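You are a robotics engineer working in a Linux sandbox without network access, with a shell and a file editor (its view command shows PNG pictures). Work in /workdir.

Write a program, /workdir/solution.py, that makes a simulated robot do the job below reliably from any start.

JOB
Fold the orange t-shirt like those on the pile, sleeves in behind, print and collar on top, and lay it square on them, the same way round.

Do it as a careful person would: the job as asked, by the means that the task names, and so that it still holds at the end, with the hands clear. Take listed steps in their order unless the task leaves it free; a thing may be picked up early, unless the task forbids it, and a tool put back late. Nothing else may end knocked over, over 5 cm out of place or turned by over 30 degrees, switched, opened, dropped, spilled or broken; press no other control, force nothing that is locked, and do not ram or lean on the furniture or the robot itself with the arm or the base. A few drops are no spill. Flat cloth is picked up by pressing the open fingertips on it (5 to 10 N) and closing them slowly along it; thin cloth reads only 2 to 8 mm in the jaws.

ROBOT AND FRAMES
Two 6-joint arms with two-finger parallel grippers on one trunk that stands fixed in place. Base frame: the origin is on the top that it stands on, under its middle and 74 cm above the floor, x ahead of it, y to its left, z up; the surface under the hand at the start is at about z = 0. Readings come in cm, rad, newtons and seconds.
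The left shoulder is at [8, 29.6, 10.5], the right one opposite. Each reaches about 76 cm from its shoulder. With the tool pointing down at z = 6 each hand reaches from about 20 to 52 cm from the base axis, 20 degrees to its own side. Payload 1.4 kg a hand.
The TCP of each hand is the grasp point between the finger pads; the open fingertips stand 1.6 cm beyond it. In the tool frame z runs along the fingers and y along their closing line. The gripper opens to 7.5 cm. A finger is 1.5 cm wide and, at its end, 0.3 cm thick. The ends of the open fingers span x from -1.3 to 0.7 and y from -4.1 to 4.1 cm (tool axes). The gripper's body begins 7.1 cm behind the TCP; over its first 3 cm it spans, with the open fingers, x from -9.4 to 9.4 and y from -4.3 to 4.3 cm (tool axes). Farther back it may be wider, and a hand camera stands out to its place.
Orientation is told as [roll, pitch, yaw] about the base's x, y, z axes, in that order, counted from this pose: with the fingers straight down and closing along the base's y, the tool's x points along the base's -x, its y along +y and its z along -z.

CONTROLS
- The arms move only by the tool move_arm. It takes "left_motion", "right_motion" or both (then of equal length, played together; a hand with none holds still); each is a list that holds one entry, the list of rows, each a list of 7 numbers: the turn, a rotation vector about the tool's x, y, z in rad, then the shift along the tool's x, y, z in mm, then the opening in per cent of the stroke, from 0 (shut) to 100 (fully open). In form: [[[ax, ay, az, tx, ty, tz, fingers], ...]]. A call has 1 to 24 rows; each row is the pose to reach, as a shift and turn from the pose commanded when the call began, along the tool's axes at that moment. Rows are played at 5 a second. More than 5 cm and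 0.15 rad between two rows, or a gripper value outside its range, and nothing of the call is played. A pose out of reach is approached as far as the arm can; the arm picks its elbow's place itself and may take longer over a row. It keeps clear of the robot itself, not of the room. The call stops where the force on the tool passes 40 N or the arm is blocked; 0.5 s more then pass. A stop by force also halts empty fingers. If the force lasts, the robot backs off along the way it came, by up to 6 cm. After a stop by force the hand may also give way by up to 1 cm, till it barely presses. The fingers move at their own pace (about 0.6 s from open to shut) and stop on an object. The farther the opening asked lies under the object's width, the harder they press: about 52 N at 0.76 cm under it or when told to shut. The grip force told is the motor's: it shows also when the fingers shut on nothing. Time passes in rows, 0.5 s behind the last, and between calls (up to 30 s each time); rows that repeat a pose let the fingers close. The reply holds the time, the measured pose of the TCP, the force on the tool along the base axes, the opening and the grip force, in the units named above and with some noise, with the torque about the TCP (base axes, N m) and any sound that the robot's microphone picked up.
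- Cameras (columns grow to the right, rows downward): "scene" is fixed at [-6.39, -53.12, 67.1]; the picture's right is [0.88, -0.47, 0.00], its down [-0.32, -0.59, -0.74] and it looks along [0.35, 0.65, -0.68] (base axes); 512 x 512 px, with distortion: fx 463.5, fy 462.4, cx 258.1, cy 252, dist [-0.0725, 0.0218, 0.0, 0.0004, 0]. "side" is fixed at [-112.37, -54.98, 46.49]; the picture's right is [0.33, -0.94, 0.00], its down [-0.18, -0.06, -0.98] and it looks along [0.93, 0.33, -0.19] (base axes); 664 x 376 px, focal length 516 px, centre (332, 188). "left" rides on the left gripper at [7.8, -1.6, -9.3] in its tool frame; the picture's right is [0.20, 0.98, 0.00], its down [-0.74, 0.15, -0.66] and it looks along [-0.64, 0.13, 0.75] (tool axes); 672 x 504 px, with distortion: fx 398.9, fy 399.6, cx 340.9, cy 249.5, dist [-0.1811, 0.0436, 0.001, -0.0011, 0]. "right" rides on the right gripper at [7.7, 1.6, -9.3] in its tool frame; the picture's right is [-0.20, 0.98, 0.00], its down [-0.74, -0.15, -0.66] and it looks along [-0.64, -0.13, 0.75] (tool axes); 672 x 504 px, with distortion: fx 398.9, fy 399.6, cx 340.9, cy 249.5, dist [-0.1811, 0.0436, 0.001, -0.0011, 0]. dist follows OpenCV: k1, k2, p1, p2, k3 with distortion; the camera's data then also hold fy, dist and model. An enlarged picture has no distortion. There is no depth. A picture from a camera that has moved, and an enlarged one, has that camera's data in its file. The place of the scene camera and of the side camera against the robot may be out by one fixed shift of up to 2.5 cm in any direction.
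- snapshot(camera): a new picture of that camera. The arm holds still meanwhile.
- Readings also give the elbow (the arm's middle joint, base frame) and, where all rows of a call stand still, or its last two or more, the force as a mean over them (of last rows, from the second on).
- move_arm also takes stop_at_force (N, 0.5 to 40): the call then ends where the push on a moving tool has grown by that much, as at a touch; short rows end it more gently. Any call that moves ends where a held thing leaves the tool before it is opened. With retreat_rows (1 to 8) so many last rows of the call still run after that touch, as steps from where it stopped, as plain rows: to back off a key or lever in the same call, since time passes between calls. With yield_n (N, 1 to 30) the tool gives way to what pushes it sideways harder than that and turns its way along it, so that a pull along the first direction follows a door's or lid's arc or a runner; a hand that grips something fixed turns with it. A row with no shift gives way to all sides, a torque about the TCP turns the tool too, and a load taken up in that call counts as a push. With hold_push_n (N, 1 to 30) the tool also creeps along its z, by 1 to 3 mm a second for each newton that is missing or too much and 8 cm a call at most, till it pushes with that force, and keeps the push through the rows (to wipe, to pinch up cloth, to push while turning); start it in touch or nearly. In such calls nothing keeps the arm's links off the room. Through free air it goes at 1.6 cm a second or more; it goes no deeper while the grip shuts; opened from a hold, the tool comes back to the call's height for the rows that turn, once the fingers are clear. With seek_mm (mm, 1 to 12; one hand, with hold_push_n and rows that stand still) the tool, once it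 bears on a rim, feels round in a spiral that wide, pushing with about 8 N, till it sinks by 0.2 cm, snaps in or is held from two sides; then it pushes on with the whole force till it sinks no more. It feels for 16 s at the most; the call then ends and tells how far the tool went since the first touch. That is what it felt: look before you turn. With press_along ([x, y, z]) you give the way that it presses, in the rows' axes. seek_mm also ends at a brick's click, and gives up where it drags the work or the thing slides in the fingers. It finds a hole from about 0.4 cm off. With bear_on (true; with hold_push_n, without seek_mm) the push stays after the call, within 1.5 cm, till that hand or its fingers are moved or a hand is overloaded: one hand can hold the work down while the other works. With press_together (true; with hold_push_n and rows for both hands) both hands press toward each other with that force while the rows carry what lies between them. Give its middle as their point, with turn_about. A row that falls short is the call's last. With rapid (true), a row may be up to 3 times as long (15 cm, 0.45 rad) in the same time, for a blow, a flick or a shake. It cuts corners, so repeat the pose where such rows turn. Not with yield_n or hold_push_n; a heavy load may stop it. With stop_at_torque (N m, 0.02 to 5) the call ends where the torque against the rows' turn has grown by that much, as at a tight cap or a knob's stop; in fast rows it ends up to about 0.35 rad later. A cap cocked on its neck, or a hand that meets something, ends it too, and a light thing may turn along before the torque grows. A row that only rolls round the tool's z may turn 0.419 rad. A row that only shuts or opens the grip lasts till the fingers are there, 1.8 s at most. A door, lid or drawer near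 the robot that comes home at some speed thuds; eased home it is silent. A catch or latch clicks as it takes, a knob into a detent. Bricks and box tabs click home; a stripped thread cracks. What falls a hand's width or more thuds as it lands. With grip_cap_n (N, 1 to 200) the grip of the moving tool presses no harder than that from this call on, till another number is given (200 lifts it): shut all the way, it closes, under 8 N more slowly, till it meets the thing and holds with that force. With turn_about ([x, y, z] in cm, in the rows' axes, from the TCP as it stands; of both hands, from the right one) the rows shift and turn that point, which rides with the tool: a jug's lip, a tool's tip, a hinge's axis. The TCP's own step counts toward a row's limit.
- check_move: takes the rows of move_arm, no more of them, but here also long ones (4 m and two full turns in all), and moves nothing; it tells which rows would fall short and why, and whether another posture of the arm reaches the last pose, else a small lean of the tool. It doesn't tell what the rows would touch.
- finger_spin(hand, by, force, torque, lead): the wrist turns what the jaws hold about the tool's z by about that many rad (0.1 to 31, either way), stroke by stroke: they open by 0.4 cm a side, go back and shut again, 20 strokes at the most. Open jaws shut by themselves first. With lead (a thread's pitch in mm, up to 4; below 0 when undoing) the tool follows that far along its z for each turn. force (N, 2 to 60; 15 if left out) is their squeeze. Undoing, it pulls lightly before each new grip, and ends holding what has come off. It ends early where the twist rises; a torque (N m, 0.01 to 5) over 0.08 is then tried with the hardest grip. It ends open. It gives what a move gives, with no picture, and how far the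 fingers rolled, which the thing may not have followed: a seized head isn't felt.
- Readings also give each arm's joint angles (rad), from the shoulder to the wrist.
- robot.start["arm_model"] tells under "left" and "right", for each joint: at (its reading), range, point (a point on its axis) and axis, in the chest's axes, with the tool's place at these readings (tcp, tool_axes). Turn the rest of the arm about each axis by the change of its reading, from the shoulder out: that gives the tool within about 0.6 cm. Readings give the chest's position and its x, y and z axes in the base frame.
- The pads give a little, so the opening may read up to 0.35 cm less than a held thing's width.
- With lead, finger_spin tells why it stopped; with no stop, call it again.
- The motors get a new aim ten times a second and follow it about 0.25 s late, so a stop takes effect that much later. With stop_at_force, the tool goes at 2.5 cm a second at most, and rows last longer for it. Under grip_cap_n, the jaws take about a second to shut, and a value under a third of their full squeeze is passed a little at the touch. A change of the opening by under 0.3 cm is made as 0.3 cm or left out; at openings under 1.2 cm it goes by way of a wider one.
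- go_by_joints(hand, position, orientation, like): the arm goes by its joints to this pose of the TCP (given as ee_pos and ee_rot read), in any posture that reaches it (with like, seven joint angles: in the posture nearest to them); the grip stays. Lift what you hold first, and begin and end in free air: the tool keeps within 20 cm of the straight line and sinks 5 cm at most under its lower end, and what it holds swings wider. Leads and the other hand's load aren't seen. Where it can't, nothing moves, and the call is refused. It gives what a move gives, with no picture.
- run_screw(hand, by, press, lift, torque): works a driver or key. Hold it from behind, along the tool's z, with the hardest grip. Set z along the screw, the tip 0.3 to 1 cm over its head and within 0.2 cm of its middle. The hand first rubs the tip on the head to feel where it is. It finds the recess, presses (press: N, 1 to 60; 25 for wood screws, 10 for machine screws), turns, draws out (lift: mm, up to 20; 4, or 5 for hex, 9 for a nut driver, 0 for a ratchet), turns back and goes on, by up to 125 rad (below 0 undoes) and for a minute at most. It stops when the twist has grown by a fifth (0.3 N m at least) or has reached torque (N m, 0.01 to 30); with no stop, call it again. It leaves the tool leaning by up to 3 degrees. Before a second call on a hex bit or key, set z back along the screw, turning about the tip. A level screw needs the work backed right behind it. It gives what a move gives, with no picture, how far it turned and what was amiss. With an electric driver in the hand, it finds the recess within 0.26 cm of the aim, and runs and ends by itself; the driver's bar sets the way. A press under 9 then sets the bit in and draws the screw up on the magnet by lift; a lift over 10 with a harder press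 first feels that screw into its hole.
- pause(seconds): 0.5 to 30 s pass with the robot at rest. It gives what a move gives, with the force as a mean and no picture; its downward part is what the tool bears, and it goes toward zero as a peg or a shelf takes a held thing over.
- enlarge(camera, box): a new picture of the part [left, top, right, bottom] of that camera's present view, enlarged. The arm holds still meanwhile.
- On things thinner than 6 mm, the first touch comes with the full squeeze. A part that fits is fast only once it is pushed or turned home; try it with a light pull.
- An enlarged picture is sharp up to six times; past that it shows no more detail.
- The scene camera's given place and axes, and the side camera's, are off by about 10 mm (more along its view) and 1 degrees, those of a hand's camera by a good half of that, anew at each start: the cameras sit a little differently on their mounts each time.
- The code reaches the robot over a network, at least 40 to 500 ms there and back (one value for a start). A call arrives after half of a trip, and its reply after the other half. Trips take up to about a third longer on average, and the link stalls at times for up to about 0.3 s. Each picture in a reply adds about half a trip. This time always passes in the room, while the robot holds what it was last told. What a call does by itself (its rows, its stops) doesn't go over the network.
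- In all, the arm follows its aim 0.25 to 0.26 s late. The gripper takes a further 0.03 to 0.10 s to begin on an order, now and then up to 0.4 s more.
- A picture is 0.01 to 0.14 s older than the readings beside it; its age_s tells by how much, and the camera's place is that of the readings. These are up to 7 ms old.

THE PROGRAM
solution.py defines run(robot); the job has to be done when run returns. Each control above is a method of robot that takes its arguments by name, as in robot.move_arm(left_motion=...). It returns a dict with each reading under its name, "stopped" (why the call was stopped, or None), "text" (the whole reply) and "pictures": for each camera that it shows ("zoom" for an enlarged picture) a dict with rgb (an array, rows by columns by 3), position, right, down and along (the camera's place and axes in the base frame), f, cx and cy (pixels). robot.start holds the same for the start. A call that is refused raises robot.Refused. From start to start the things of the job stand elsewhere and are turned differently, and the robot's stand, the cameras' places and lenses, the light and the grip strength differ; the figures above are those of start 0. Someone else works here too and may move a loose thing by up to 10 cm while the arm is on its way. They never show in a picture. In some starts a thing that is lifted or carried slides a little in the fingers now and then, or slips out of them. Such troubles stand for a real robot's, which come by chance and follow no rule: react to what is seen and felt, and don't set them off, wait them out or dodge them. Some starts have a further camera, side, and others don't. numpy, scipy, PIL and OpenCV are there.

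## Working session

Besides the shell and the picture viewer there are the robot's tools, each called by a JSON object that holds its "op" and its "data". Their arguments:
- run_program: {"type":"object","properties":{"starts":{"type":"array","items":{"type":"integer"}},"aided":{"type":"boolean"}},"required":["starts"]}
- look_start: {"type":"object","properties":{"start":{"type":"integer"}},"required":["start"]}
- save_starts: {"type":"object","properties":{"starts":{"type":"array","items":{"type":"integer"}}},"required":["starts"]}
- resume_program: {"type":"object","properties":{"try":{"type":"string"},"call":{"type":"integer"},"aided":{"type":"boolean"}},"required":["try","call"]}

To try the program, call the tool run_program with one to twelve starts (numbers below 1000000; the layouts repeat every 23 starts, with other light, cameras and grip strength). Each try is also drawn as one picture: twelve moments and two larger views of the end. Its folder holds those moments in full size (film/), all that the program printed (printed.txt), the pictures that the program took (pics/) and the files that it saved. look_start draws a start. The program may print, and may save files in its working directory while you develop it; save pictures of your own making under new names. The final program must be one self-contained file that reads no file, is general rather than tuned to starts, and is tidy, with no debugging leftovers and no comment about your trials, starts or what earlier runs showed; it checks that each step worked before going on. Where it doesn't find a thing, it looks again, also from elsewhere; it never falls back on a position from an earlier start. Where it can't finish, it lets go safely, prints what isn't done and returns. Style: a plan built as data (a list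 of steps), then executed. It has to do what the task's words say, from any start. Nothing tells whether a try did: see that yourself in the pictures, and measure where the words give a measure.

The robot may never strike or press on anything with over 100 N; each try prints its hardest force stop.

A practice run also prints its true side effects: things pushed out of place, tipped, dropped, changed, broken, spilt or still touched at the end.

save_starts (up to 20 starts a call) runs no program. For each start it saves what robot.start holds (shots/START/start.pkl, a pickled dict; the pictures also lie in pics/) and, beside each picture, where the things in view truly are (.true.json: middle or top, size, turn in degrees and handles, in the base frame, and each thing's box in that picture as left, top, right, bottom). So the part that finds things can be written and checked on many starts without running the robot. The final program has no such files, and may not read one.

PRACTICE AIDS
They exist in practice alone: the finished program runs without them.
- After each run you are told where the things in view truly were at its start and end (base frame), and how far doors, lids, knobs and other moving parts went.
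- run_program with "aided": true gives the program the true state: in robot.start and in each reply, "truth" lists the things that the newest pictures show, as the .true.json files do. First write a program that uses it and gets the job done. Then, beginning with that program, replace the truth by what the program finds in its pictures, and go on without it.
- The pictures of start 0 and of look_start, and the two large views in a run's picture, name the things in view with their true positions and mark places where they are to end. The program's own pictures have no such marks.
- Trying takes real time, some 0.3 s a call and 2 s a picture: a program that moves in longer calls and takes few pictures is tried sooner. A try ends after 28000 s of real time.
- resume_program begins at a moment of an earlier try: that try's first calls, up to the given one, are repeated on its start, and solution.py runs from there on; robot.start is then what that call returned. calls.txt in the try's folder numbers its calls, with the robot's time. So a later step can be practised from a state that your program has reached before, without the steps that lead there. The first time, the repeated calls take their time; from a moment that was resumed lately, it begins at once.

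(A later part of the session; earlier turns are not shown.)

```bash
cd /workdir && cat src/p5_eyes.py
```

```text
def cloth_map(views, grid, height, pile=None):
    """How surely each cell is cloth (0 to 1), leaving out a pile, and which cells any of the views shows."""
    cloth, seen = np.zeros((2,) + grid.points.shape[:2])
    for view in views:
        weight = view.steepness(grid) * (view.from_above(shrunk(view.clear, 2), grid, height) > 0.99)
        share = view.from_above(view.cloth, grid, height)
        if pile:
            passing = grid.points + (view.place[:2] - grid.points) * (pile.top - height) / (view.place[2] - height)
            beside = pile.distance(grid.points) > 1.2
            weight, share = weight * ~(beside & (share > 0.5) & (pile.distance(passing) < 1.2)), share * beside
        cloth += weight * share
        seen += weight
    return cloth / np.maximum(seen, 1e-9), seen > 0.03


def fit_rectangle(points, about):
    """The middle, the bearing (near a given one), and the width and length of a rectangle full of points."""
    angles = about + np.radians(np.arange(-45, 45, 0.5))
    axes = heading(np.stack([angles - np.pi / 2, angles], 1))
    low, high = np.percentile(axes @ points[::1 + len(points) // 4000].T, [2, 98], axis=-1)
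    best = (high - low).prod(1).argmin()
    return (low + high)[best] / 2 @ axes[best], angles[best], (high - low)[best] / 0.96


class Pile:
    """The folded shirts: their middle, the bearing of their collars, their size and height."""

    def __init__(self, centre, collar, size, top):
        self.centre, self.collar, self.size, self.top = centre, collar, size, top
        self.axes = heading(np.array([collar - np.pi / 2, collar]))

    def distance(self, points):
        beyond = np.abs((points - self.centre) @ self.axes.T) - self.size / 2
        return np.linalg.norm(np.maximum(beyond, 0), axis=-1) + np.minimum(beyond.max(-1), 0)


def find_pile(views, grid, top=4.0, other=None):
    """The rectangle of cloth that bears the round print, with the lettering at its folded end."""
    cloth, seen = cloth_map(views, grid, top - 1.0, other)
    solid = ndimage.binary_fill_holes(shrunk(grown(cloth > 0.5, 1.5 / grid.cell), 1.5 / grid.cell))
    for core in blobs(shrunk(solid, 6 / grid.cell), 20 / grid.cell ** 2):
        mask = solid & grown(core, 8 / grid.cell)
        centre, angle, size = fit_rectangle(grid.points[mask], 0.0)
        prints = blobs(shrunk(mask, 0.8 / grid.cell) & seen & (cloth < 0.5), 0.5 / grid.cell ** 2)
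        if (mask.sum() * grid.cell ** 2 < 0.88 * size.prod() or len(prints) < 2
                or prints[0].sum() * grid.cell ** 2 < 25 or seen[grown(mask, 1 / grid.cell) & ~mask].mean() < 0.85):
            continue
        turns = angle + np.arange(4) * np.pi / 2
        quarter = (heading(turns) @ (grid.points[np.any(prints[1:], 0)].mean(0) - centre)).argmin()
        return Pile(centre, wrap(turns[quarter]), size if quarter % 2 else size[::-1],
                    print_height(views, grid.points[prints[0]].mean(0), top))
    return None


def print_height(views, middle, guess):
    """The height at which the views agree best on the print around a point."""
    grid, heights, scores = Grid(middle, 6, 0.3), guess + np.arange(-3, 6, 0.2), []
    views = [view for view in views if view.from_above(view.clear, grid, guess).mean() > 0.97]
    if len(views) < 2 or np.ptp([unit(view.place - at_height(middle, guess)) for view in views], axis=0).max() < 0.25:
        return guess
    for height in heights:
        scores.append(np.var([view.from_above(view.cloth, grid, height) for view in views], axis=0).mean())
    return heights[np.argmin(scores)]


class Outline:
    """The loose shirt as seen from above."""

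    def __init__(self, views, grid, pile, height=0.4):
        self.views, self.grid, self.height = views, grid, height
        cloth, seen = cloth_map(views, grid, height, pile)
        nearest = ndimage.distance_transform_edt(~seen, return_indices=True)
        cloth = (cloth[tuple(nearest[1])] > 0.5) & (nearest[0] * grid.cell < 6)
        parts = blobs(ndimage.binary_fill_holes(grown(shrunk(cloth, 1), 1)), 150 / grid.cell ** 2)
        if not parts:
            raise Failure("the shirt is not to be seen")
        self.mask = parts[0]
        self.print = self.mask & seen & ~cloth
        self.print_area = self.print.sum() * grid.cell ** 2
        self.area, self.centre = self.mask.sum() * grid.cell ** 2, grid.points[self.mask].mean(0)
        self.depth = grid.cell * (ndimage.distance_transform_edt(self.mask)
                                  - ndimage.distance_transform_edt(~self.mask))
        self.outward = -unit(np.stack(np.gradient(ndimage.gaussian_filter(self.depth, 0.6 / grid.cell)), -1) + 1e-9)
        rim = max(cv2.findContours(self.mask.astype(np.uint8), cv2.RETR_EXTERNAL, cv2.CHAIN_APPROX_NONE)[0], key=len)
        self.rim = grid.points[rim[:, 0, 1], rim[:, 0, 0]]
        self.unseen = self.rim[~shrunk(seen, 2)[rim[:, 0, 1], rim[:, 0, 0]]]

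    def nearest(self, point):
        return self.rim[np.linalg.norm(self.rim - point, axis=1).argmin()]

    def tip(self, near, way):
        """The point of the rim near a place that stands out farthest in a direction."""
        return self.rim[((self.rim - near) @ unit(way) - 0.06 * ((self.rim - near) ** 2).sum(1)).argmax()]

    def inward(self, point, radius=5.0):
        """The way from a point of the rim into the cloth."""
        points = self.grid.points[self.mask]
        distance = np.linalg.norm(points - point, axis=1)
        return unit(points[distance < distance.min() + radius].mean(0) - point)

    def emblem(self):
        """The middle of the round print on folded cloth, if it shows."""
        parts = blobs(shrunk(self.print, 1.0 / self.grid.cell), 12 / self.grid.cell ** 2)
        if not parts:
            return None
        middle = self.grid.points[parts[0]].mean(0)
        grid = Grid(middle, 8.0, 0.2)
        cloth, _ = cloth_map(self.views, grid, print_height(self.views, middle, self.height + 1.5))
        white = ndimage.gaussian_filter((1 - cloth) * (self.grid.read(self.depth, grid.points) > 1.0), 2.0 / grid.cell)
        return grid.points[white > 0.9 * white.max()].mean(0)

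    def corners(self):
        """The places where the rim stands out, as (angle by which it turns there, point), the sharpest first."""
        tips, corners = self.rim[(self.rim @ heading(np.radians(np.arange(0, 360, 3))).T).argmax(0)], []
        while len(tips):
            near = np.linalg.norm(tips[:, None] - tips, axis=-1) < 4.0
            group = near[near.sum(1).argmax()]
            corners.append((np.radians(3) * group.sum(), self.nearest(tips[group].mean(0))))
            tips = tips[~group]
        return corners

    def rectangle(self, like):
        """The placement and the size of the rectangle that the cloth fills, turned about like another."""
        centre, angle, size = fit_rectangle(self.grid.points[self.mask], like.collar)
        return Placement(centre - size[1] / 2 * heading(angle), angle, like.sense), size


def ring(centre, radius):
    around = heading(np.arange(12) * np.pi / 6)
    return centre + radius * np.concatenate([around, 0.5 * around[::2]])


class Eyes:
    """Points the hands' cameras and takes pictures."""

    def __init__(self, robot, arms):
        self.robot, self.arms = robot, arms
        self.mount, self.stations = {}, {}
        self.mount_error = dict.fromkeys(HANDS, np.zeros(6))
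        for hand in HANDS:
            view = View(robot.start["pictures"][hand], hand, None)
            position, axes = arms.read_pose(hand)
            self.mount[hand] = axes.T @ (view.place - position), axes.T @ view.frame
            joints = arms.random.uniform([-2.45, -0.7, 0.6, 0.0, -1.2, -1.95], [2.45, 1.0, 2.4, 1.44, 1.2, 1.95], (90000, 6))
            place, frame = self.camera_at(hand, joints)
            good = (SIDE[hand] * joints[:, 0] > -1.45) & (frame[:, 2, 2] < -0.6) & (pose_of(hand, joints)[0][:, 2] > 15)
            self.stations[hand] = joints[good], place[good], frame[good]

    def camera_at(self, hand, joints):
        position, axes = pose_of(hand, joints)
        error = self.mount_error[hand]
        return (position + axes @ (self.mount[hand][0] + error[:3]),
                axes @ Rotation.from_rotvec(error[3:]).as_matrix() @ self.mount[hand][1])

    def take(self, cameras):
        """Views from cameras, once the arms have come to rest."""
        self.arms.reading = self.robot.pause(seconds=0.6)
        return [self.view_from(camera) for camera in cameras]

    def view_from(self, camera):
        joints = {hand: self.arms.measured_joints(hand) for hand in HANDS}
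        view = View(self.robot.snapshot(camera=camera)["pictures"][camera], camera, joints)
        if camera in HANDS:
            axes = view.frame @ self.mount[camera][1].T
            joints[camera] = (joints_for(camera, view.place - axes @ self.mount[camera][0], axes)[0]
                              + self.arms.misread[camera])
            view.place, view.frame = self.camera_at(camera, joints[camera])
        own = {hand: len(HAND_BALLS) if hand == camera else 0 for hand in HANDS}
        view.sort_pixels(np.concatenate([balls_of(hand, joints[hand])[own[hand]:] for hand in HANDS] + [TRUNK_BALLS[:, :3]]),
                         np.concatenate([RADII[own[hand]:] + 1.0 for hand in HANDS] + [TRUNK_BALLS[:, 3]]))
        return view

    def correct(self, errors, views):
        """Allow for the errors that were found, from now on and in views taken before."""
        for hand, error in errors.items():
            self.arms.misread[hand] = self.arms.misread[hand] + error[:6]
            self.arms.joints[hand] = self.arms.joints[hand] + error[:6]
            self.mount_error[hand] = self.mount_error[hand] + error[6:]
            for view in views:
                view.joints[hand] = view.joints[hand] + error[:6]
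                if view.camera == hand:
                    view.place, view.frame = self.camera_at(hand, view.joints[hand])

    def viewpoints(self, hand, points, distance, weights=None, other=None):
        """Joint angles from which a camera sees points steeply and past the robot, the best first.

        With them come their costs and the points that are hidden from each."""
        joints, place, frame = self.stations[hand]
        points = at_height(points, 0.0)
        weights = np.ones(len(points)) if weights is None else weights
        toward = np.average(points, 0, weights) - place
        ray = unit(toward)
        cost = (4.0 * (1 + ray[:, 2]) + 2.0 * (np.linalg.norm(toward, axis=1) / distance - 1) ** 2
                + 0.05 * np.linalg.norm((joints - self.arms.joints[hand]) * TRAVEL_WEIGHTS, axis=1)
                + 9.0 * ((ray * frame[:, :, 2]).sum(1) < 0.85))
        best = np.argsort(cost)[:1200]
        joints, place, frame, cost = joints[best], place[best], frame[best], cost[best]
        seen = (points - place[:, None]) @ frame
        seen = seen[..., :2] / np.maximum(seen[..., 2:], 1e-3)
        balls = balls_of(hand, joints)
        hidden = (inside(gripper_outline(hand), seen) | (np.abs(seen) > [0.88, 0.62]).any(-1)
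                  | shaded(place, points, balls[:, -8:], RADII[-8:])
                  | shaded(place, points, TRUNK_BALLS[:, :3], TRUNK_BALLS[:, 3] - 1.5))
        if other is not None:
            others = balls_of(OTHER[hand], other)
            hidden |= shaded(place, points, others, RADII)
            cost += (np.maximum(5.0 - gap(balls, RADII, others, RADII), 0)
                     + 3.0 * shaded(self.camera_at(OTHER[hand], other)[0], points, balls, RADII).mean(1))
        cost += 3.0 * np.average(hidden, 1, weights) + self.arms.room.crowding(balls, 10.0, 2.5)
        order = np.argsort(cost)
        return joints[order], cost[order], hidden[order]

    def visit(self, hand, joints, points):
        """Take a picture from joint angles, with the other arm out of the way."""
        parked = self.arms.parking(OTHER[hand], np.concatenate([balls_of(hand, joints), at_height(points, 15.0)]),
                                   np.concatenate([RADII, np.full(len(points), -4.0)]))
        self.arms.travel({hand: joints, OTHER[hand]: parked}, dict.fromkeys(HANDS, STROKE))
        return self.take([hand])[0]

    def look_around(self, hand, points, count, distance=38.0, variety=2.0):
        """Pictures of the same points from postures that differ from each other."""
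        joints, cost, _ = self.viewpoints(hand, points, distance)
        chosen = [joints[0]]
        while len(chosen) < count + 4:
            apart = np.linalg.norm((joints[:, None] - chosen) * [1, 1.5, 1.5, 1, 1.5, 0.8], axis=-1).min(1)
            chosen.append(joints[(cost - np.minimum(apart, variety) + 9 * (apart == 0)).argmin()])
        views, chosen, spare = [], chosen[:count], chosen[count:]
        while chosen:
            chosen.sort(key=lambda posture: -np.linalg.norm(posture - self.arms.joints[hand]))
            try:
                views.append(self.visit(hand, chosen.pop(), points))
            except Failure:
                if not spare:
                    raise
                chosen.append(spare.pop(0))
        return views

    def overlook(self, points):
        """Pictures from both hands that show points between them."""
        def plan(hand, chance):
            joints, cost, hidden = self.viewpoints(hand, points, 50.0)
            apart = np.linalg.norm(balls_of(hand, joints)[..., :2] - ARM_BASE[OTHER[hand]], axis=-1).min(1)
            first = (cost - 0.03 * apart + chance * self.arms.random.random(len(cost))).argmin()
            second, more, _ = self.viewpoints(OTHER[hand], points, 50.0, 0.15 + hidden[first], joints[first])
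            return cost[first] + more[0], {hand: joints[first], OTHER[hand]: second[0]}

        for chance in (0.0, 3.0, 10.0):
            with contextlib.suppress(Failure):
                self.arms.travel(min((plan(hand, chance) for hand in HANDS), key=lambda plan: plan[0])[1],
                                 dict.fromkeys(HANDS, STROKE))
                return self.take(HANDS)
        raise Failure("the cameras cannot be brought over the table")

    def outline(self, expected, height=0.4):
        """Look at the shirt, expected around some points, till all its rim has been seen."""
        views = []
        for _ in range(3):
            views += self.overlook(expected[::1 + len(expected) // 40])
            shirt = Outline(views, Grid((28, 0), 58, 0.25), self.arms.room.pile, height)
            if len(shirt.unseen) < 12:
                break
            expected = shirt.unseen[::len(shirt.unseen) // 10]
            expected = np.concatenate([expected + step for step in 3.0 * heading(np.arange(3) * 2.1)])
        return shirt


def shaded(place, points, balls, radii):
    """Which points lie behind balls, seen from a place; either may come as many at once."""
    rays, toward = unit(points - place[..., None, :]), balls - place[..., None, :]
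    reach = np.sqrt(np.maximum((toward ** 2).sum(-1) - (radii + 1.5) ** 2, 1.0))
    return (rays @ np.swapaxes(toward, -1, -2) > reach[..., None, :]).any(-1)


def nearest_hand(point):
    return min(HANDS, key=lambda hand: np.linalg.norm(point - ARM_BASE[hand]))


def survey(arms, eyes):
    """Find the wall, the table's edges, the errors of the readings, the pile and the shirt."""
    room, grid = arms.room, Grid((15, -5), 75, 0.5)

    def measure_room(margin):
        walls, room.edges = find_table(views)
        room.walls = [(normal, offset - margin) for normal, offset in walls]

    def cloth_patches():
        cloth = cloth_map(views, grid, 3.0)[0] > 0.5
        return [grid.points[part] for part in blobs(cloth & (room.clearance(grid.points) > 0), 40 / grid.cell ** 2)]

    views = eyes.take(("scene",) + HANDS)
    for roll in (-0.6, 0.6):
        arms.play({hand: [np.array([arms.joints[hand][0], -0.35, 1.6, 1.4, 0.0, roll])] for hand in HANDS})
        views += eyes.take(HANDS)
    measure_room(4.0)
    views += eyes.overlook(ring(np.array([20.0, 0.0]), 26.0))
    measure_room(4.0)
    patches = cloth_patches()
    if not patches:
        raise Failure("there is no shirt on the table")
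    middle = min((patch.mean(0) for patch in patches), key=lambda point: np.linalg.norm(point - [15, 0]))
    for distance in (38.0, 44.0, 33.0):
        sample = [view for hand in HANDS for view in eyes.look_around(hand, ring(middle, 12.0), 7, distance)]
        errors, misfit = find_errors(sample)
        if misfit < 4.0:
            break
    else:
        raise Failure("the cameras' pictures do not agree")
    views = views[1:] + sample
    eyes.correct(errors, views)
    spots = [middle + [20, 0]] + [base + 30 * way for base in ARM_BASE.values() for way in heading(np.arange(8) * np.pi / 4)]
    while not room.pile:
        measure_room(0.0)
        cloth, seen = cloth_map(views, grid, 3.0)
        wanted = (room.clearance(grid.points) > 3) * (~seen + 3.0 * (cloth > 0.5) * (np.linalg.norm(grid.points - middle, axis=-1) > 18))
        spots.sort(key=lambda spot: wanted[np.linalg.norm(grid.points - spot, axis=-1) < 18].sum())
        if not spots:
            raise Failure("there is no pile of folded shirts")
        spot = spots.pop()
        near = np.linalg.norm(grid.points - spot, axis=-1) < 25
        spot = np.average(grid.points[near], 0, wanted[near] + 1e-6)
        views += eyes.look_around(nearest_hand(spot), ring(spot, 18.0), 2, 46.0)
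        room.pile = find_pile(views, grid)
    measure_room(0.0)
    return middle
```

```bash
cd /workdir && cat src/p6_shape.py; cat src/dev2.py src/x3.py; cat dry2.py; cat build.sh; cat ed.py
```

```text
# ---------------------------------------------------------------- the shirt's shape
# Points of the shirt are given as (out from its middle line, up from its hem).

HEM_CORNER, ARMPIT, CUFF_END, SLEEVE_END, NECK = np.array(
    [[16.5, 0.0], [16.5, 28.3], [20.6, 27.2], [26.6, 36.0], [5.5, 47.0]])
HALF_PATTERN = np.array([[0.0, 0.0], HEM_CORNER, ARMPIT, CUFF_END, SLEEVE_END, [15.5, 42.6], NECK, [0.0, 46.2]])
LENGTH = NECK[1]


def mirrored(points):
    return np.array(points, float) * [-1, 1]


def box(width, low, high):
    """Points all over a rectangle that lies along the middle line."""
    return np.array([[out, up] for out in np.linspace(-width / 2, width / 2, 2 + int(width / 9))
                     for up in np.linspace(low, high, 2 + int((high - low) / 4))])


def along_edges(corners):
    """Points a cm apart along an open polygon, and its outward normals there."""
    points, normals = [], []
    for start, end in zip(corners, corners[1:]):
        count = round(np.linalg.norm(end - start))
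        points += [start + (end - start) * (step + 0.5) / count for step in range(count)]
        normals += [unit(end - start)[::-1] * [1, -1]] * count
    return np.array(points), np.array(normals)


PATTERN, PATTERN_NORMALS = (np.concatenate([half, half[::-1] * [-1, 1]]) for half in along_edges(HALF_PATTERN))


class Placement:
    """Where the shirt's own axes lie on the table; `sense` tells on which side "out" is."""

    def __init__(self, origin, collar, sense):
        self.origin, self.collar, self.sense = np.asarray(origin, float), collar, sense
        self.axes = np.stack([heading(collar - sense * np.pi / 2), heading(collar)], -2)

    def on_table(self, points):
        points = np.asarray(points, float)
        return (self.origin[..., None, :] if points.ndim > 1 else self.origin) + points @ self.axes

    def on_shirt(self, points):
        return (points[..., :2] - self.origin) @ self.axes.T


def agreement(shirt, placement, chosen, tolerance):
    """How well the chosen points of the pattern lie on the shirt's rim: up to 1, and under 0 off the cloth."""
    grid = shirt.grid
    cells = np.clip(np.rint((placement.on_table(PATTERN[chosen]) - grid.corner) / grid.cell), 0, len(shirt.depth) - 1)
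    cells = tuple(np.moveaxis(cells.astype(int), -1, 0))
    facing = (shirt.outward[cells] * (PATTERN_NORMALS[chosen] @ placement.axes)).sum(-1)
    depth = shirt.depth[cells]
    return np.exp(-0.5 * (depth / tolerance) ** 2) * np.maximum(facing, 0) ** 3 - np.clip(-0.4 - depth / 5, 0, 1)


def fit_pattern(shirt, weights, tolerance=1.3):
    """The placements in which the weighted part of the pattern fits the rim, as (score, placement)."""
    chosen = weights > 0
    pivot, random = np.average(PATTERN, 0, weights), np.random.default_rng(0)

    def placed(poses):
        turned = Placement(np.zeros(2), poses[..., 2], poses[..., 3]).on_table(pivot)
        return Placement(poses[..., :2] - turned, poses[..., 2], poses[..., 3])

    def score(poses, tolerance):
        return agreement(shirt, placed(poses), chosen, tolerance) @ weights[chosen] / weights.sum()

    rim = shirt.rim[::int(1.3 / shirt.grid.cell)]
    poses = np.concatenate([np.c_[rim + Placement((0, 0), collar, sense).on_table(pivot - anchor),
                                  np.tile([collar, sense], (len(rim), 1))]
                            for anchor in (HEM_CORNER, ARMPIT) for sense in (1, -1)
                            for collar in np.radians(np.arange(-180, 180, 6))])
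    poses, fits = poses[np.argsort(-score(poses, 2.0))[:400]], []
    while len(poses) and len(fits) < 6:
        best = poses[0]
        poses = poses[(np.linalg.norm(poses[:, :2] - best[:2], axis=1) + 20 * np.abs(wrap(poses[:, 2] - best[2])) > 8)
                      | (poses[:, 3] != best[3])]
        for spread in np.geomspace(1.2, 0.08, 9):
            tries = best + spread * random.normal(size=(100, 4)) * [1, 1, 0.06, 0] * (np.arange(100) > 0)[:, None]
            best = tries[score(tries, tolerance).argmax()]
        fits.append((score(best, tolerance), placed(best)))
    return sorted(fits, key=lambda fit: -fit[0])


CORNERS = np.array([[-0.5, 0.0], [0.5, 0.0], [0.5, 1.0], [-0.5, 1.0]])
FREE_WEIGHTS = 1.0 * (PATTERN[:, 0] > -7.5)
HEMLESS_WEIGHTS = FREE_WEIGHTS * (PATTERN[:, 1] > 1.0)
SLEEVELESS_WEIGHTS = FREE_WEIGHTS * (PATTERN[:, 0] < 16.6) * np.where(PATTERN[:, 1] > 30.0, 1.5, 1.0)


def side_ends(shirt, side):
    """The hem corner and the sleeve's end of the side at positive "out"."""
    return [shirt.tip(side.on_table(corner), way @ side.axes)
            for corner, way in ((HEM_CORNER, [1.0, -1.0]), (SLEEVE_END, [1.0, 0.2]))]


def open_sides(shirt):
    """The placements whose side at positive "out" lies open from the hem to the neck, as (score, placement)."""
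    fits = [(score - 0.02 * max(np.linalg.norm(side.on_shirt(side_ends(shirt, side)[0]) - HEM_CORNER) - 3.0, 0), side)
            for weights in (HEMLESS_WEIGHTS, SLEEVELESS_WEIGHTS) for score, side in fit_pattern(shirt, weights)[:3]]
    sides = []
    for score, side in sorted(fits, key=lambda fit: -fit[0]):
        if score > 0.58 and all(side.sense != other.sense and abs(wrap(side.collar - other.collar)) < 0.6 for _, other in sides):
            sides.append((score, side))
    return sides


class Form:
    """A stage of the folding as it was measured: its axes, its size and the points to take it by."""

    def __init__(self, shape, size, handles):
        self.shape, self.size, self.handles = shape, size, handles


def as_half_open(shirt, width):
    """The shirt if it lies flat on its face with one side folded in; its size is the fold's "out" at both ends."""
    score, side = fit_pattern(shirt, FREE_WEIGHTS)[0]
    shape = Placement(side.origin, side.collar, -side.sense)
    out, up = shape.on_shirt(shirt.rim).T
    on_fold = (out > 3) & (up > 4) & (up < 39)
    if score < 0.66 or on_fold.sum() < 20 or shirt.print_area > 2.5:
        return None
    line = np.polyfit(up[on_fold], out[on_fold], 1)
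    folds = np.polyval(line, [HEM_CORNER[1], SLEEVE_END[1]])
    if np.abs(out - np.polyval(line, up))[on_fold].max() > 1.5 or np.abs(folds - width / 2).max() > 2.2:
        return None
    return Form(shape, folds, side_ends(shirt, side))


def as_rectangle(shirt, like, size, tolerance):
    """The placement and the size of the shirt if it is a rectangle of about some size."""
    shape, seen = shirt.rectangle(like)
    beyond = np.abs(shape.on_shirt(shirt.rim) - [0, seen[1] / 2]) - seen / 2
    if (np.abs(seen - size) > tolerance).any() or shirt.area < 0.88 * seen.prod() or beyond.max() > 2.2:
        return None, None
    return shape, seen


def as_strip(shirt, like, width):
    """The shirt if both its sides are folded in, to be taken by its shoulders."""
    shape, size = as_rectangle(shirt, like, [width, LENGTH - 0.7], [2.5, 2.5])
    if not shape or shirt.print_area > 6.0:
        return None
    return Form(shape, size, [shirt.nearest(shape.on_table([sign * (size[0] / 2 + 0.5), size[1] - 1.2])) for sign in (-1, 1)])


def as_packet(shirt, like, size):
    """The shirt if it is folded up with its print on top, to be taken at both sides near its collar."""
    shape, size = as_rectangle(shirt, like, size, [2.5, 2.8])
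    emblem = shirt.emblem()
    if not shape or emblem is None or (np.abs(shape.on_shirt(emblem) - [0, 0.3 * size[1]]) > [2.5, 4.0]).any():
        return None
    return Form(shape, size, [shirt.nearest(shape.on_table([sign * (size[0] / 2 + 1.0), size[1] - 4.3])) for sign in (1, -1)])


def as_stacked(stack, pile, packet, emblem):
    """The packet, known by its size and its emblem's place, if the outline of the pile shows it lying there.

    Its handles are its corners."""
    seen, rim = stack.emblem(), stack.rim[::4]
    if seen is None:
        return None

    def misfits(pose):
        top = Pile(pose[:2], pose[2], packet, pile.top)
        return np.r_[np.minimum(top.distance(rim), pile.distance(rim)) * 0.25,
                     pose[:2] + emblem @ top.axes - seen, 4.0 * (pose[2] - pile.collar)]

    fit = optimize.least_squares(misfits, [*(seen - emblem @ pile.axes), pile.collar], loss="soft_l1", f_scale=0.4)
    if np.abs(fit.fun[:-3]).max() > 0.25 * 3.5 or np.linalg.norm(fit.fun[-3:-1]) > 3.0:
        return None
    shape = Placement(fit.x[:2] - packet[1] / 2 * heading(fit.x[2]), fit.x[2], -1)
    return Form(shape, packet, shape.on_table(CORNERS * packet))


# ---- development only
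import os, pickle, time, traceback, re, sys
np.set_printoptions(precision=1, suppress=True, linewidth=200)
class Spy:
    def __init__(s, robot):
        s.r = robot; s.start = robot.start; s.Refused = robot.Refused; s.n = -1; s.t0 = time.time(); s.f = open("dev.txt", "w", buffering=1); s.g = open("brief.txt", "w", buffering=1); s.tag = ""
        s.truth = None; s.piles = []; s.t = 0; s.keep("start", {}, robot.start); s.looks = 0; s.begin = s.t
    def keep(s, name, k, r):
        r2 = dict(r); r2["pictures"] = {c: {**p, "rgb": None} for c, p in (r.get("pictures") or {}).items()}
        for c, p in (r.get("pictures") or {}).items():
            if name in ("start", "snapshot", "enlarge"): r2["pictures"][c]["png"] = cv2.imencode(".png", np.ascontiguousarray(p["rgb"]), [cv2.IMWRITE_PNG_COMPRESSION, 1])[1]
        if "arms" in vars(s): r2["state"] = {n: dict(getattr(s.arms, n)) for n in ("command", "joints", "lead", "bias", "opening")}
        with open("log.pkl", "ab") as f: pickle.dump((name, k, r2, s.tag), f)
        s.n += 1; s.t = r.get("t", s.t)
        if name == "pause": s.pause_at = s.n
        T = r.get("truth") or []
        for t in T:
            if "neck" in t: s.truth = t
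        if [t for t in T if "yaw" in t]: s.piles = [t for t in T if "yaw" in t]
    def say(s, *a): print(*a, file=s.f); print(*a, file=s.g)
    def __getattr__(s, name):
        def call(**k):
            r = getattr(s.r, name)(**k); s.keep(name, k, r)
            f = lambda v: "(%.1f,%.1f,%.1f)" % tuple(v)
            line = f"#{s.n} {s.tag} {name[:4]} real={time.time()-s.t0:.0f}"
            if "t" in r: line += f" t={r['t']:.1f}"
            for h in HANDS:
                if h + "_motion" in k:
                    s.arms.reading = r; m = s.arms.measured(h)[0]; e = m - s.arms.pose(h)[0]
                    line += f" {h[0].upper()}{len(k[h+'_motion'][0])}{f(m)} e{f(e)} F{f(r[h+'_force'])} w{r[h+'_width']}"
            odd = [l for l in r["text"].split("\n") if "out of reach" in l or "sound" in l or "heard" in l]
            if odd or r["stopped"]: s.say(line, r["stopped"] or "", *odd)
            else: print(line, file=s.f)
            return r
        return call
def draw(shirt, name, marks=(), lines=(), text=""):
    g = Grid(shirt.centre, *((20, 0.1) if shirt.height > 1 else (36, 0.18))); acc = 0; ws = 1e-12; height = shirt.height + 0.5
    for v in shirt.views:
        w = (v.steepness(g) ** 6 * (v.from_above(v.clear, g, height) > 0.99))[..., None]; acc = acc + w * v.from_above(v.rgb, g, height); ws = ws + w
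    im = np.ascontiguousarray((acc / ws)[::-1, ::-1, ::-1].astype(np.uint8)); n = len(im) - 1
    px = lambda p: (n - ((np.asarray(p)[..., :2] - g.corner) / g.cell)[..., ::-1]).round().astype(np.int32)
    for p in px(shirt.rim[::6]): cv2.circle(im, tuple(map(int, p)), 0, (0, 255, 255), -1)
    for l in lines: cv2.polylines(im, [px(l)], True, (255, 255, 0), 1)
    for t, p in marks: cv2.circle(im, tuple(map(int, px(p))), 2, (255, 0, 0), -1); cv2.putText(im, t, tuple(map(int, px(p) + 3)), 0, 0.5, (255, 0, 0), 1 + t.isupper())
    cv2.putText(im, text, (3, n - 6), 0, 0.6, (0, 255, 0), 2)
    cv2.imwrite(name, im)
class Enough(Exception): pass
LIMIT, REAL, BASE, SNAP = 9999, 3000, None, True
KEEP = ("free_place", "last_held", "form", "shape", "width", "places", "packet", "untangled", "laid", "height", "balked", "hands", "side_on_top")
_run, _Job, _possible, _holds, _pinch, _release = run, Job, possible, holds, pinch, release
def picture(job, marks=(), text=""):
    r = SPY; t = r.truth; p = job.room.pile
    draw(job.shirt, "top%02d.png" % (r.looks - 1), list(marks) + (list(zip("hhssn", t["own_corners"] + [t["neck"]])) if t else []),
         [square_on(p, p.size).on_table(CORNERS * p.size)] + ([job.form.handles] if job.packet and len(job.form.handles) == 4 else []), text)
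class Job(_Job):
    def __init__(s, robot):
        global JOB
        JOB = s; now = robot.start
        if BASE: old = pickle.load(open("/workdir/runs/%s/state%02d.pkl" % BASE, "rb")); robot.start = old["start"]
        super().__init__(robot); robot.arms = s.arms
        if BASE:
            s.old = old; s.arms.reading = now; vars(s.arms).update(old["arms"]); s.eyes.mount_error = old["mount"]
            s.room.walls, s.room.edges = old["walls"]; s.room.pile = Pile(*old["pile"]); vars(s).update(thaw(old["job"]))
    def explore(s):
        SPY.tag = "survey"
        if BASE:
            views = [View.__new__(View) for _ in s.old["views"]]
            for v, o in zip(views, s.old["views"]): vars(v).update(o)
            h = s.old["height"]; p = s.room.pile; SPY.looks = 1
            s.shirt = Outline(views, Grid(p.centre, 32, 0.25), None, h) if h > p.top else Outline(views, Grid((28, 0), 58, 0.25), p, h)
            return
        super().explore(); room = s.room
        SPY.say("SURVEY", [(round(np.degrees(bearing(n))), float(o)) for n, o in room.walls + room.edges], *["%s %.0f %s %d %d" % (h[1], c, p.origin, np.degrees(p.collar), p.sense) for c, p, h in {q[2]: q for q in s.places[::-1]}.values()])
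    def look(s, expected):
        r = SPY; r.tag = "look%d" % r.looks; super().look(expected); r.tag = "work"; t = r.truth; p = s.room.pile; o = s.shirt
        r.say("LOOK %d @%d t=%.0f real=%.0f cpu=%.0f area %.0f print %.0f views %d" % (r.looks, r.pause_at, r.t, time.time() - r.t0, time.process_time(), o.area, o.print_area, len(o.views)))
        if p is not getattr(s, "told", None):
            s.told = p; r.say("   pile", p.centre, "%.1f" % (np.degrees(p.collar) - 90), p.size, "%.1f" % p.top, "true", *[(q["centre"][:2], q["yaw"]) for q in r.piles])
        if s.packet and t and r.piles:
            q = r.piles[0]; ax = heading(np.radians(q["yaw"] + np.array([0, 90]))); L = lambda v: (np.array(v)[..., :2] - q["centre"][:2]) @ ax.T
            r.say("   TRUE corners", *L(t["corners"]), "neck", L(t["neck"]), "top", t["top_z"], "piles", *[(q["centre"][:2], q["yaw"]) for q in r.piles])
        start = dict(r.start); start["pictures"] = {c: {**q, "rgb": None} for c, q in start["pictures"].items()}
        pickle.dump({"start": start, "arms": {n: getattr(s.arms, n) for n in ("command", "joints", "lead", "bias", "opening", "misread")}, "mount": s.eyes.mount_error, "walls": (s.room.walls, s.room.edges),
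                     "pile": (p.centre, p.collar, p.size, p.top), "job": freeze({k: getattr(s, k) for k in KEEP}), "height": o.height, "truth": t, "piles": r.piles, "call": r.pause_at,
                     "views": [{k: x for k, x in vars(v).items() if k not in ("green", "warmth")} for v in o.views]}, open("state%02d.pkl" % r.looks, "wb"))
        pickle.dump(dict(mask=np.packbits(o.mask), pr=np.packbits(o.print), truth=t, piles=r.piles, shape=o.mask.shape), open("mask%02d.pkl" % r.looks, "wb"))
        r.looks += 1; picture(s)
    def attempt(s, proposals):
        if SPY.t - SPY.begin > LIMIT or time.time() - SPY.t0 > REAL: raise Enough()
        s.misses = 0; made = super().attempt(proposals)
        if not made: SPY.say("   NO MOVE after", s.misses)
        return made
def freeze(x):
    if isinstance(x, Placement): return ("P", x.origin, x.collar, x.sense)
    if isinstance(x, Form): return ("F", freeze(x.shape), x.size, x.handles)
    if isinstance(x, dict): return {k: freeze(v) for k, v in x.items()}
    return type(x)(freeze(v) for v in x) if isinstance(x, (list, tuple)) else x
def thaw(x):
    if isinstance(x, tuple) and isinstance(x[0], str) and x[0] in "PF": return (Placement if x[0] == "P" else Form)(*thaw(x[1:]))
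    if isinstance(x, dict): return {k: thaw(v) for k, v in x.items()}
    return type(x)(thaw(v) for v in x) if isinstance(x, (list, tuple)) else x
class Named(list): pass
def named(f):
    def g(*a, **k):
        o = Named(f(*a, **k)); o.name = f.__name__ + "/" + sys._getframe(1).f_code.co_name
        o.info = " ".join("%s %d %d" % (x.origin, np.degrees(x.collar), x.sense) if isinstance(x, Placement) else str(x) for x in a if isinstance(x, (Placement, tuple, float))); return o
    return g
for _n in "lay_out side_fold half_fold drag delivery".split(): globals()[_n] = named(globals()[_n])
def possible(room, options):
    m = _possible(room, options)
    if not m or sys._getframe(1).f_code.co_name != "attempt": JOB.misses = getattr(JOB, "misses", 0) + 1; return m
    SPY.say("  >", options.name, options.info, "cost %.1f after %d" % (m.cost, JOB.misses), *[h[0].upper() + str(g.point) for h, g in m.grips.items()])
    picture(JOB, [(h[0].upper(), g.point) for h, g in m.grips.items()], options.name); JOB.doing = options.name
    return m
def holds(job, step):
    ok = _holds(job, step)
    if ok: f = job.form; SPY.say("   ok", step.check.__name__, f.shape.origin, "%.0f" % np.degrees(f.shape.collar), f.size); picture(job, text=step.check.__name__)
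    return ok
_open_sides = open_sides
def open_sides(shirt):
    r = _open_sides(shirt); t = SPY.truth
    if r: SPY.say("   sides", *["%.2f n%.0f" % (sc, np.linalg.norm(side.on_shirt(np.array(t["neck"])) - [0, 45.5]) if t else 0) for sc, side in r])
    return r
def snap(*cams):
    for c in cams:
        if SNAP: SPY.snapshot(camera=c)
def pinch(arms, move):
    _pinch(arms, move); SPY.say("   widths", *[arms.width(h) for h in move.grips])
    if JOB.doing[:4] in ("half", "deli") or JOB.packet: snap(*move.grips)
def release(arms, hands):
    if JOB.doing[:7] == "lay_out" and len(hands) == 2: SPY.say("   span %.1f" % np.linalg.norm(arms.pose("left")[0] - arms.pose("right")[0]))
    if JOB.doing[:4] in ("half", "deli"): snap(*hands)
    _release(arms, hands)
def run(robot):
    global SPY, print
    SPY = Spy(robot); _p = print
    def print(*a, **k):
        if "file" in k: _p(*a, **k)
        else: SPY.say("  !!", *a)
    try: _run(SPY)
    except Enough: SPY.say("ENOUGH")
    except Exception: SPY.say(traceback.format_exc())

if int(time.time() * 1e5) % 2: UNTANGLING[1] = stretch
REAL = 2300
# whole-program dry run with a kinematic robot and scripted shapes:  dry2.py layout seed
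import os,sys; os.makedirs('/tmp/dry/%s'%sys.argv[1],exist_ok=True); os.chdir('/tmp/dry/%s'%sys.argv[1]); os.system('rm -f *')
import fake,solution as S,numpy as np,pickle,time,rooms
from solution import Placement,heading,PATTERN,inside
k=int(sys.argv[1]); rng=np.random.default_rng(int(sys.argv[2])); rb=fake.Fake(k); R=rooms.room_of(k); W=21.3
def cached(n,place):
    o=pickle.load(open('/workdir/cache/009_start%s.pkl'%n,'rb')); return place(o['rim'][::5])
c=np.array(rb.start['truth'][0]['centre'][:2]); st={'poly':cached('2_look0',lambda r:r-r.mean(0)+c),'gear':None,'P':None}
def noisy(P,s=1.0):
    c=P.on_table([0,15]); a=P.collar+s*0.05*rng.normal(); return Placement(c+s*1.2*rng.normal(size=2)-15*heading(a),a,P.sense)
def cm(views,grid,h,pile=None):
    m=inside(st['poly'],grid.points)
    if h>4: m|=R.pile.distance(grid.points)<0
    if st['gear'] is not None: m&=np.linalg.norm(grid.points-st['gear'],axis=-1)>4
    return 1.0*m,np.ones(m.shape,bool)
S.cloth_map=cm; S.print_height=lambda v,m,g:g; S.find_pile=lambda *a:None
def survey(arms,eyes): vars(arms.room).update(vars(R)); R.pile.size=np.array([20.8,22.2]); return c
S.survey=survey
STRIP=np.clip(PATTERN,[-W/2,-9],[W/2,99]); PACK=S.CORNERS*[W,23.7]; last={}
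for n in "lay_out side_fold half_fold drag delivery".split():
    def g(*a,f=getattr(S,n),n=n): o=f(*a); [setattr(q,'last',(n,a)) for G in o for q in G.values()]; o.name=n+'/'+sys._getframe(1).f_code.co_name; return o
    setattr(S,n,g)
perform=S.perform
def perf(arms,move):
    perform(arms,move); n,a=next(iter(move.grips.values())).last; gear=None; P=st['P']; sh=st.get('sh')
    if n=='lay_out':
        P=noisy(a[1]); f=rng.choice([-1,1])
        if len(a[0])==1: sh=cached('2_look1',lambda r:(r-r.mean(0))[:,::-1]-[24,0])
        elif a[2]==38: P=Placement(P.on_table([-W/2,-22.3]),P.collar,P.sense); sh=np.minimum(PATTERN,[W/2,99]); st['up']=not st.get('up',rng.random()<.5); gear=[-3,25] if st['up'] else None
        elif rng.random()<0.6: sh=(PATTERN-[5,18])@np.array([[.641,.767],[-.767,.641]])*[1,f]; sh=sh[sh[:,0]<1]
        else: sh=np.minimum(PATTERN[:,::-1]-[36,0],[1,99])
    if n=='side_fold': sh=STRIP
    if n=='half_fold': P=noisy(S.folded(S.towed(P,*a[3])),.7); sh=PACK
    if n=='drag': sh=a[0].on_shirt(st['poly']) if a[0].collar==0 else sh; P=noisy(a[2],.4)
    if n=='delivery': P=noisy(a[2],1.5)
    if sh is PACK: gear=[0,7.5]
    st.update(P=P,sh=sh,poly=P.on_table(sh),gear=None if gear is None else P.on_table(gear))
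S.perform=perf
S.MOST_MOVES=18; t=time.time(); S.run(rb); print(open('brief.txt').read() if len(sys.argv)>3 else 'L%d '%k+' '.join(l.split()[1].split('/')[l.split()[1].startswith('lay_out')]+':'+l.split('after ')[1].split()[0] if l.startswith('  >') else l.strip() for l in open('brief.txt') if not l.startswith(('LOOK','   ok','   wid','   pile','SURV','   TRUE','   span','   sides'))),round(time.time()-t))
#!/bin/sh
cd /workdir; cat src/p[1-9a-c]_*.py > lib.py; cat lib.py "$@" > solution.py
import glob
def F(n): return glob.glob('/workdir/src/%s*.py'%n)[0]
def sub(n,a,b):
    f=F(n); s=open(f).read(); assert a in s,(f,a); open(f,'w').write(s.replace(a,b))
def between(n,a,b,new):
    f=F(n); s=open(f).read(); i=s.index(a); j=s.index(b,i) if b else len(s); open(f,'w').write(s[:i]+new+s[j:])
```

```bash
cd /workdir; ls; ls runs 2>/dev/null | tail -20
```

```text
an1.py
build.sh
cache
cal0.py
dry.py
dry2.py
dry3.py
ed.py
fake.py
k0.py
k1.py
lg.py
lib.py
m23.py
maps.py
mont.py
outl.py
pairs.py
pics
probe_samples.pkl
rooms.py
runs
seg.py
seq.py
sfm1.py
sfm2.py
sfm3.py
sfm4.py
sfm5.py
sheet.py
shots
sim.py
solution.py
src
src_v1
src_v2
src_v3
src_v4
src_v5
st.py
start0
sv.py
t1.py
t10.py
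t11.py
t12.py
t13.py
t14.py
t15.py
t16.py
t17.py
t18.py
t19.py
t2.py
t20.py
t21.py
t22.py
t23.py
t24.py
t25.py
t26.py
t27.py
t28.py
t29.py
t3.py
t30.py
t31.py
t32.py
t33.py
t34.py
t35.py
t4.py
t5.py
t6.py
t7.py
t8.py
t9.py
tk.py
tl.py
tr.py
tv.py
u1.py
u2.py
u3.py
v
why.py
036_start38
036_start46
036_start48
036_start50
036_start52
036_start55
036_start56
036_start65
037_start278
037_start69
037_start70
037_start72
037_start73
037_start74
037_start75
037_start78
037_start79
037_start82
037_start85
037_start91
```

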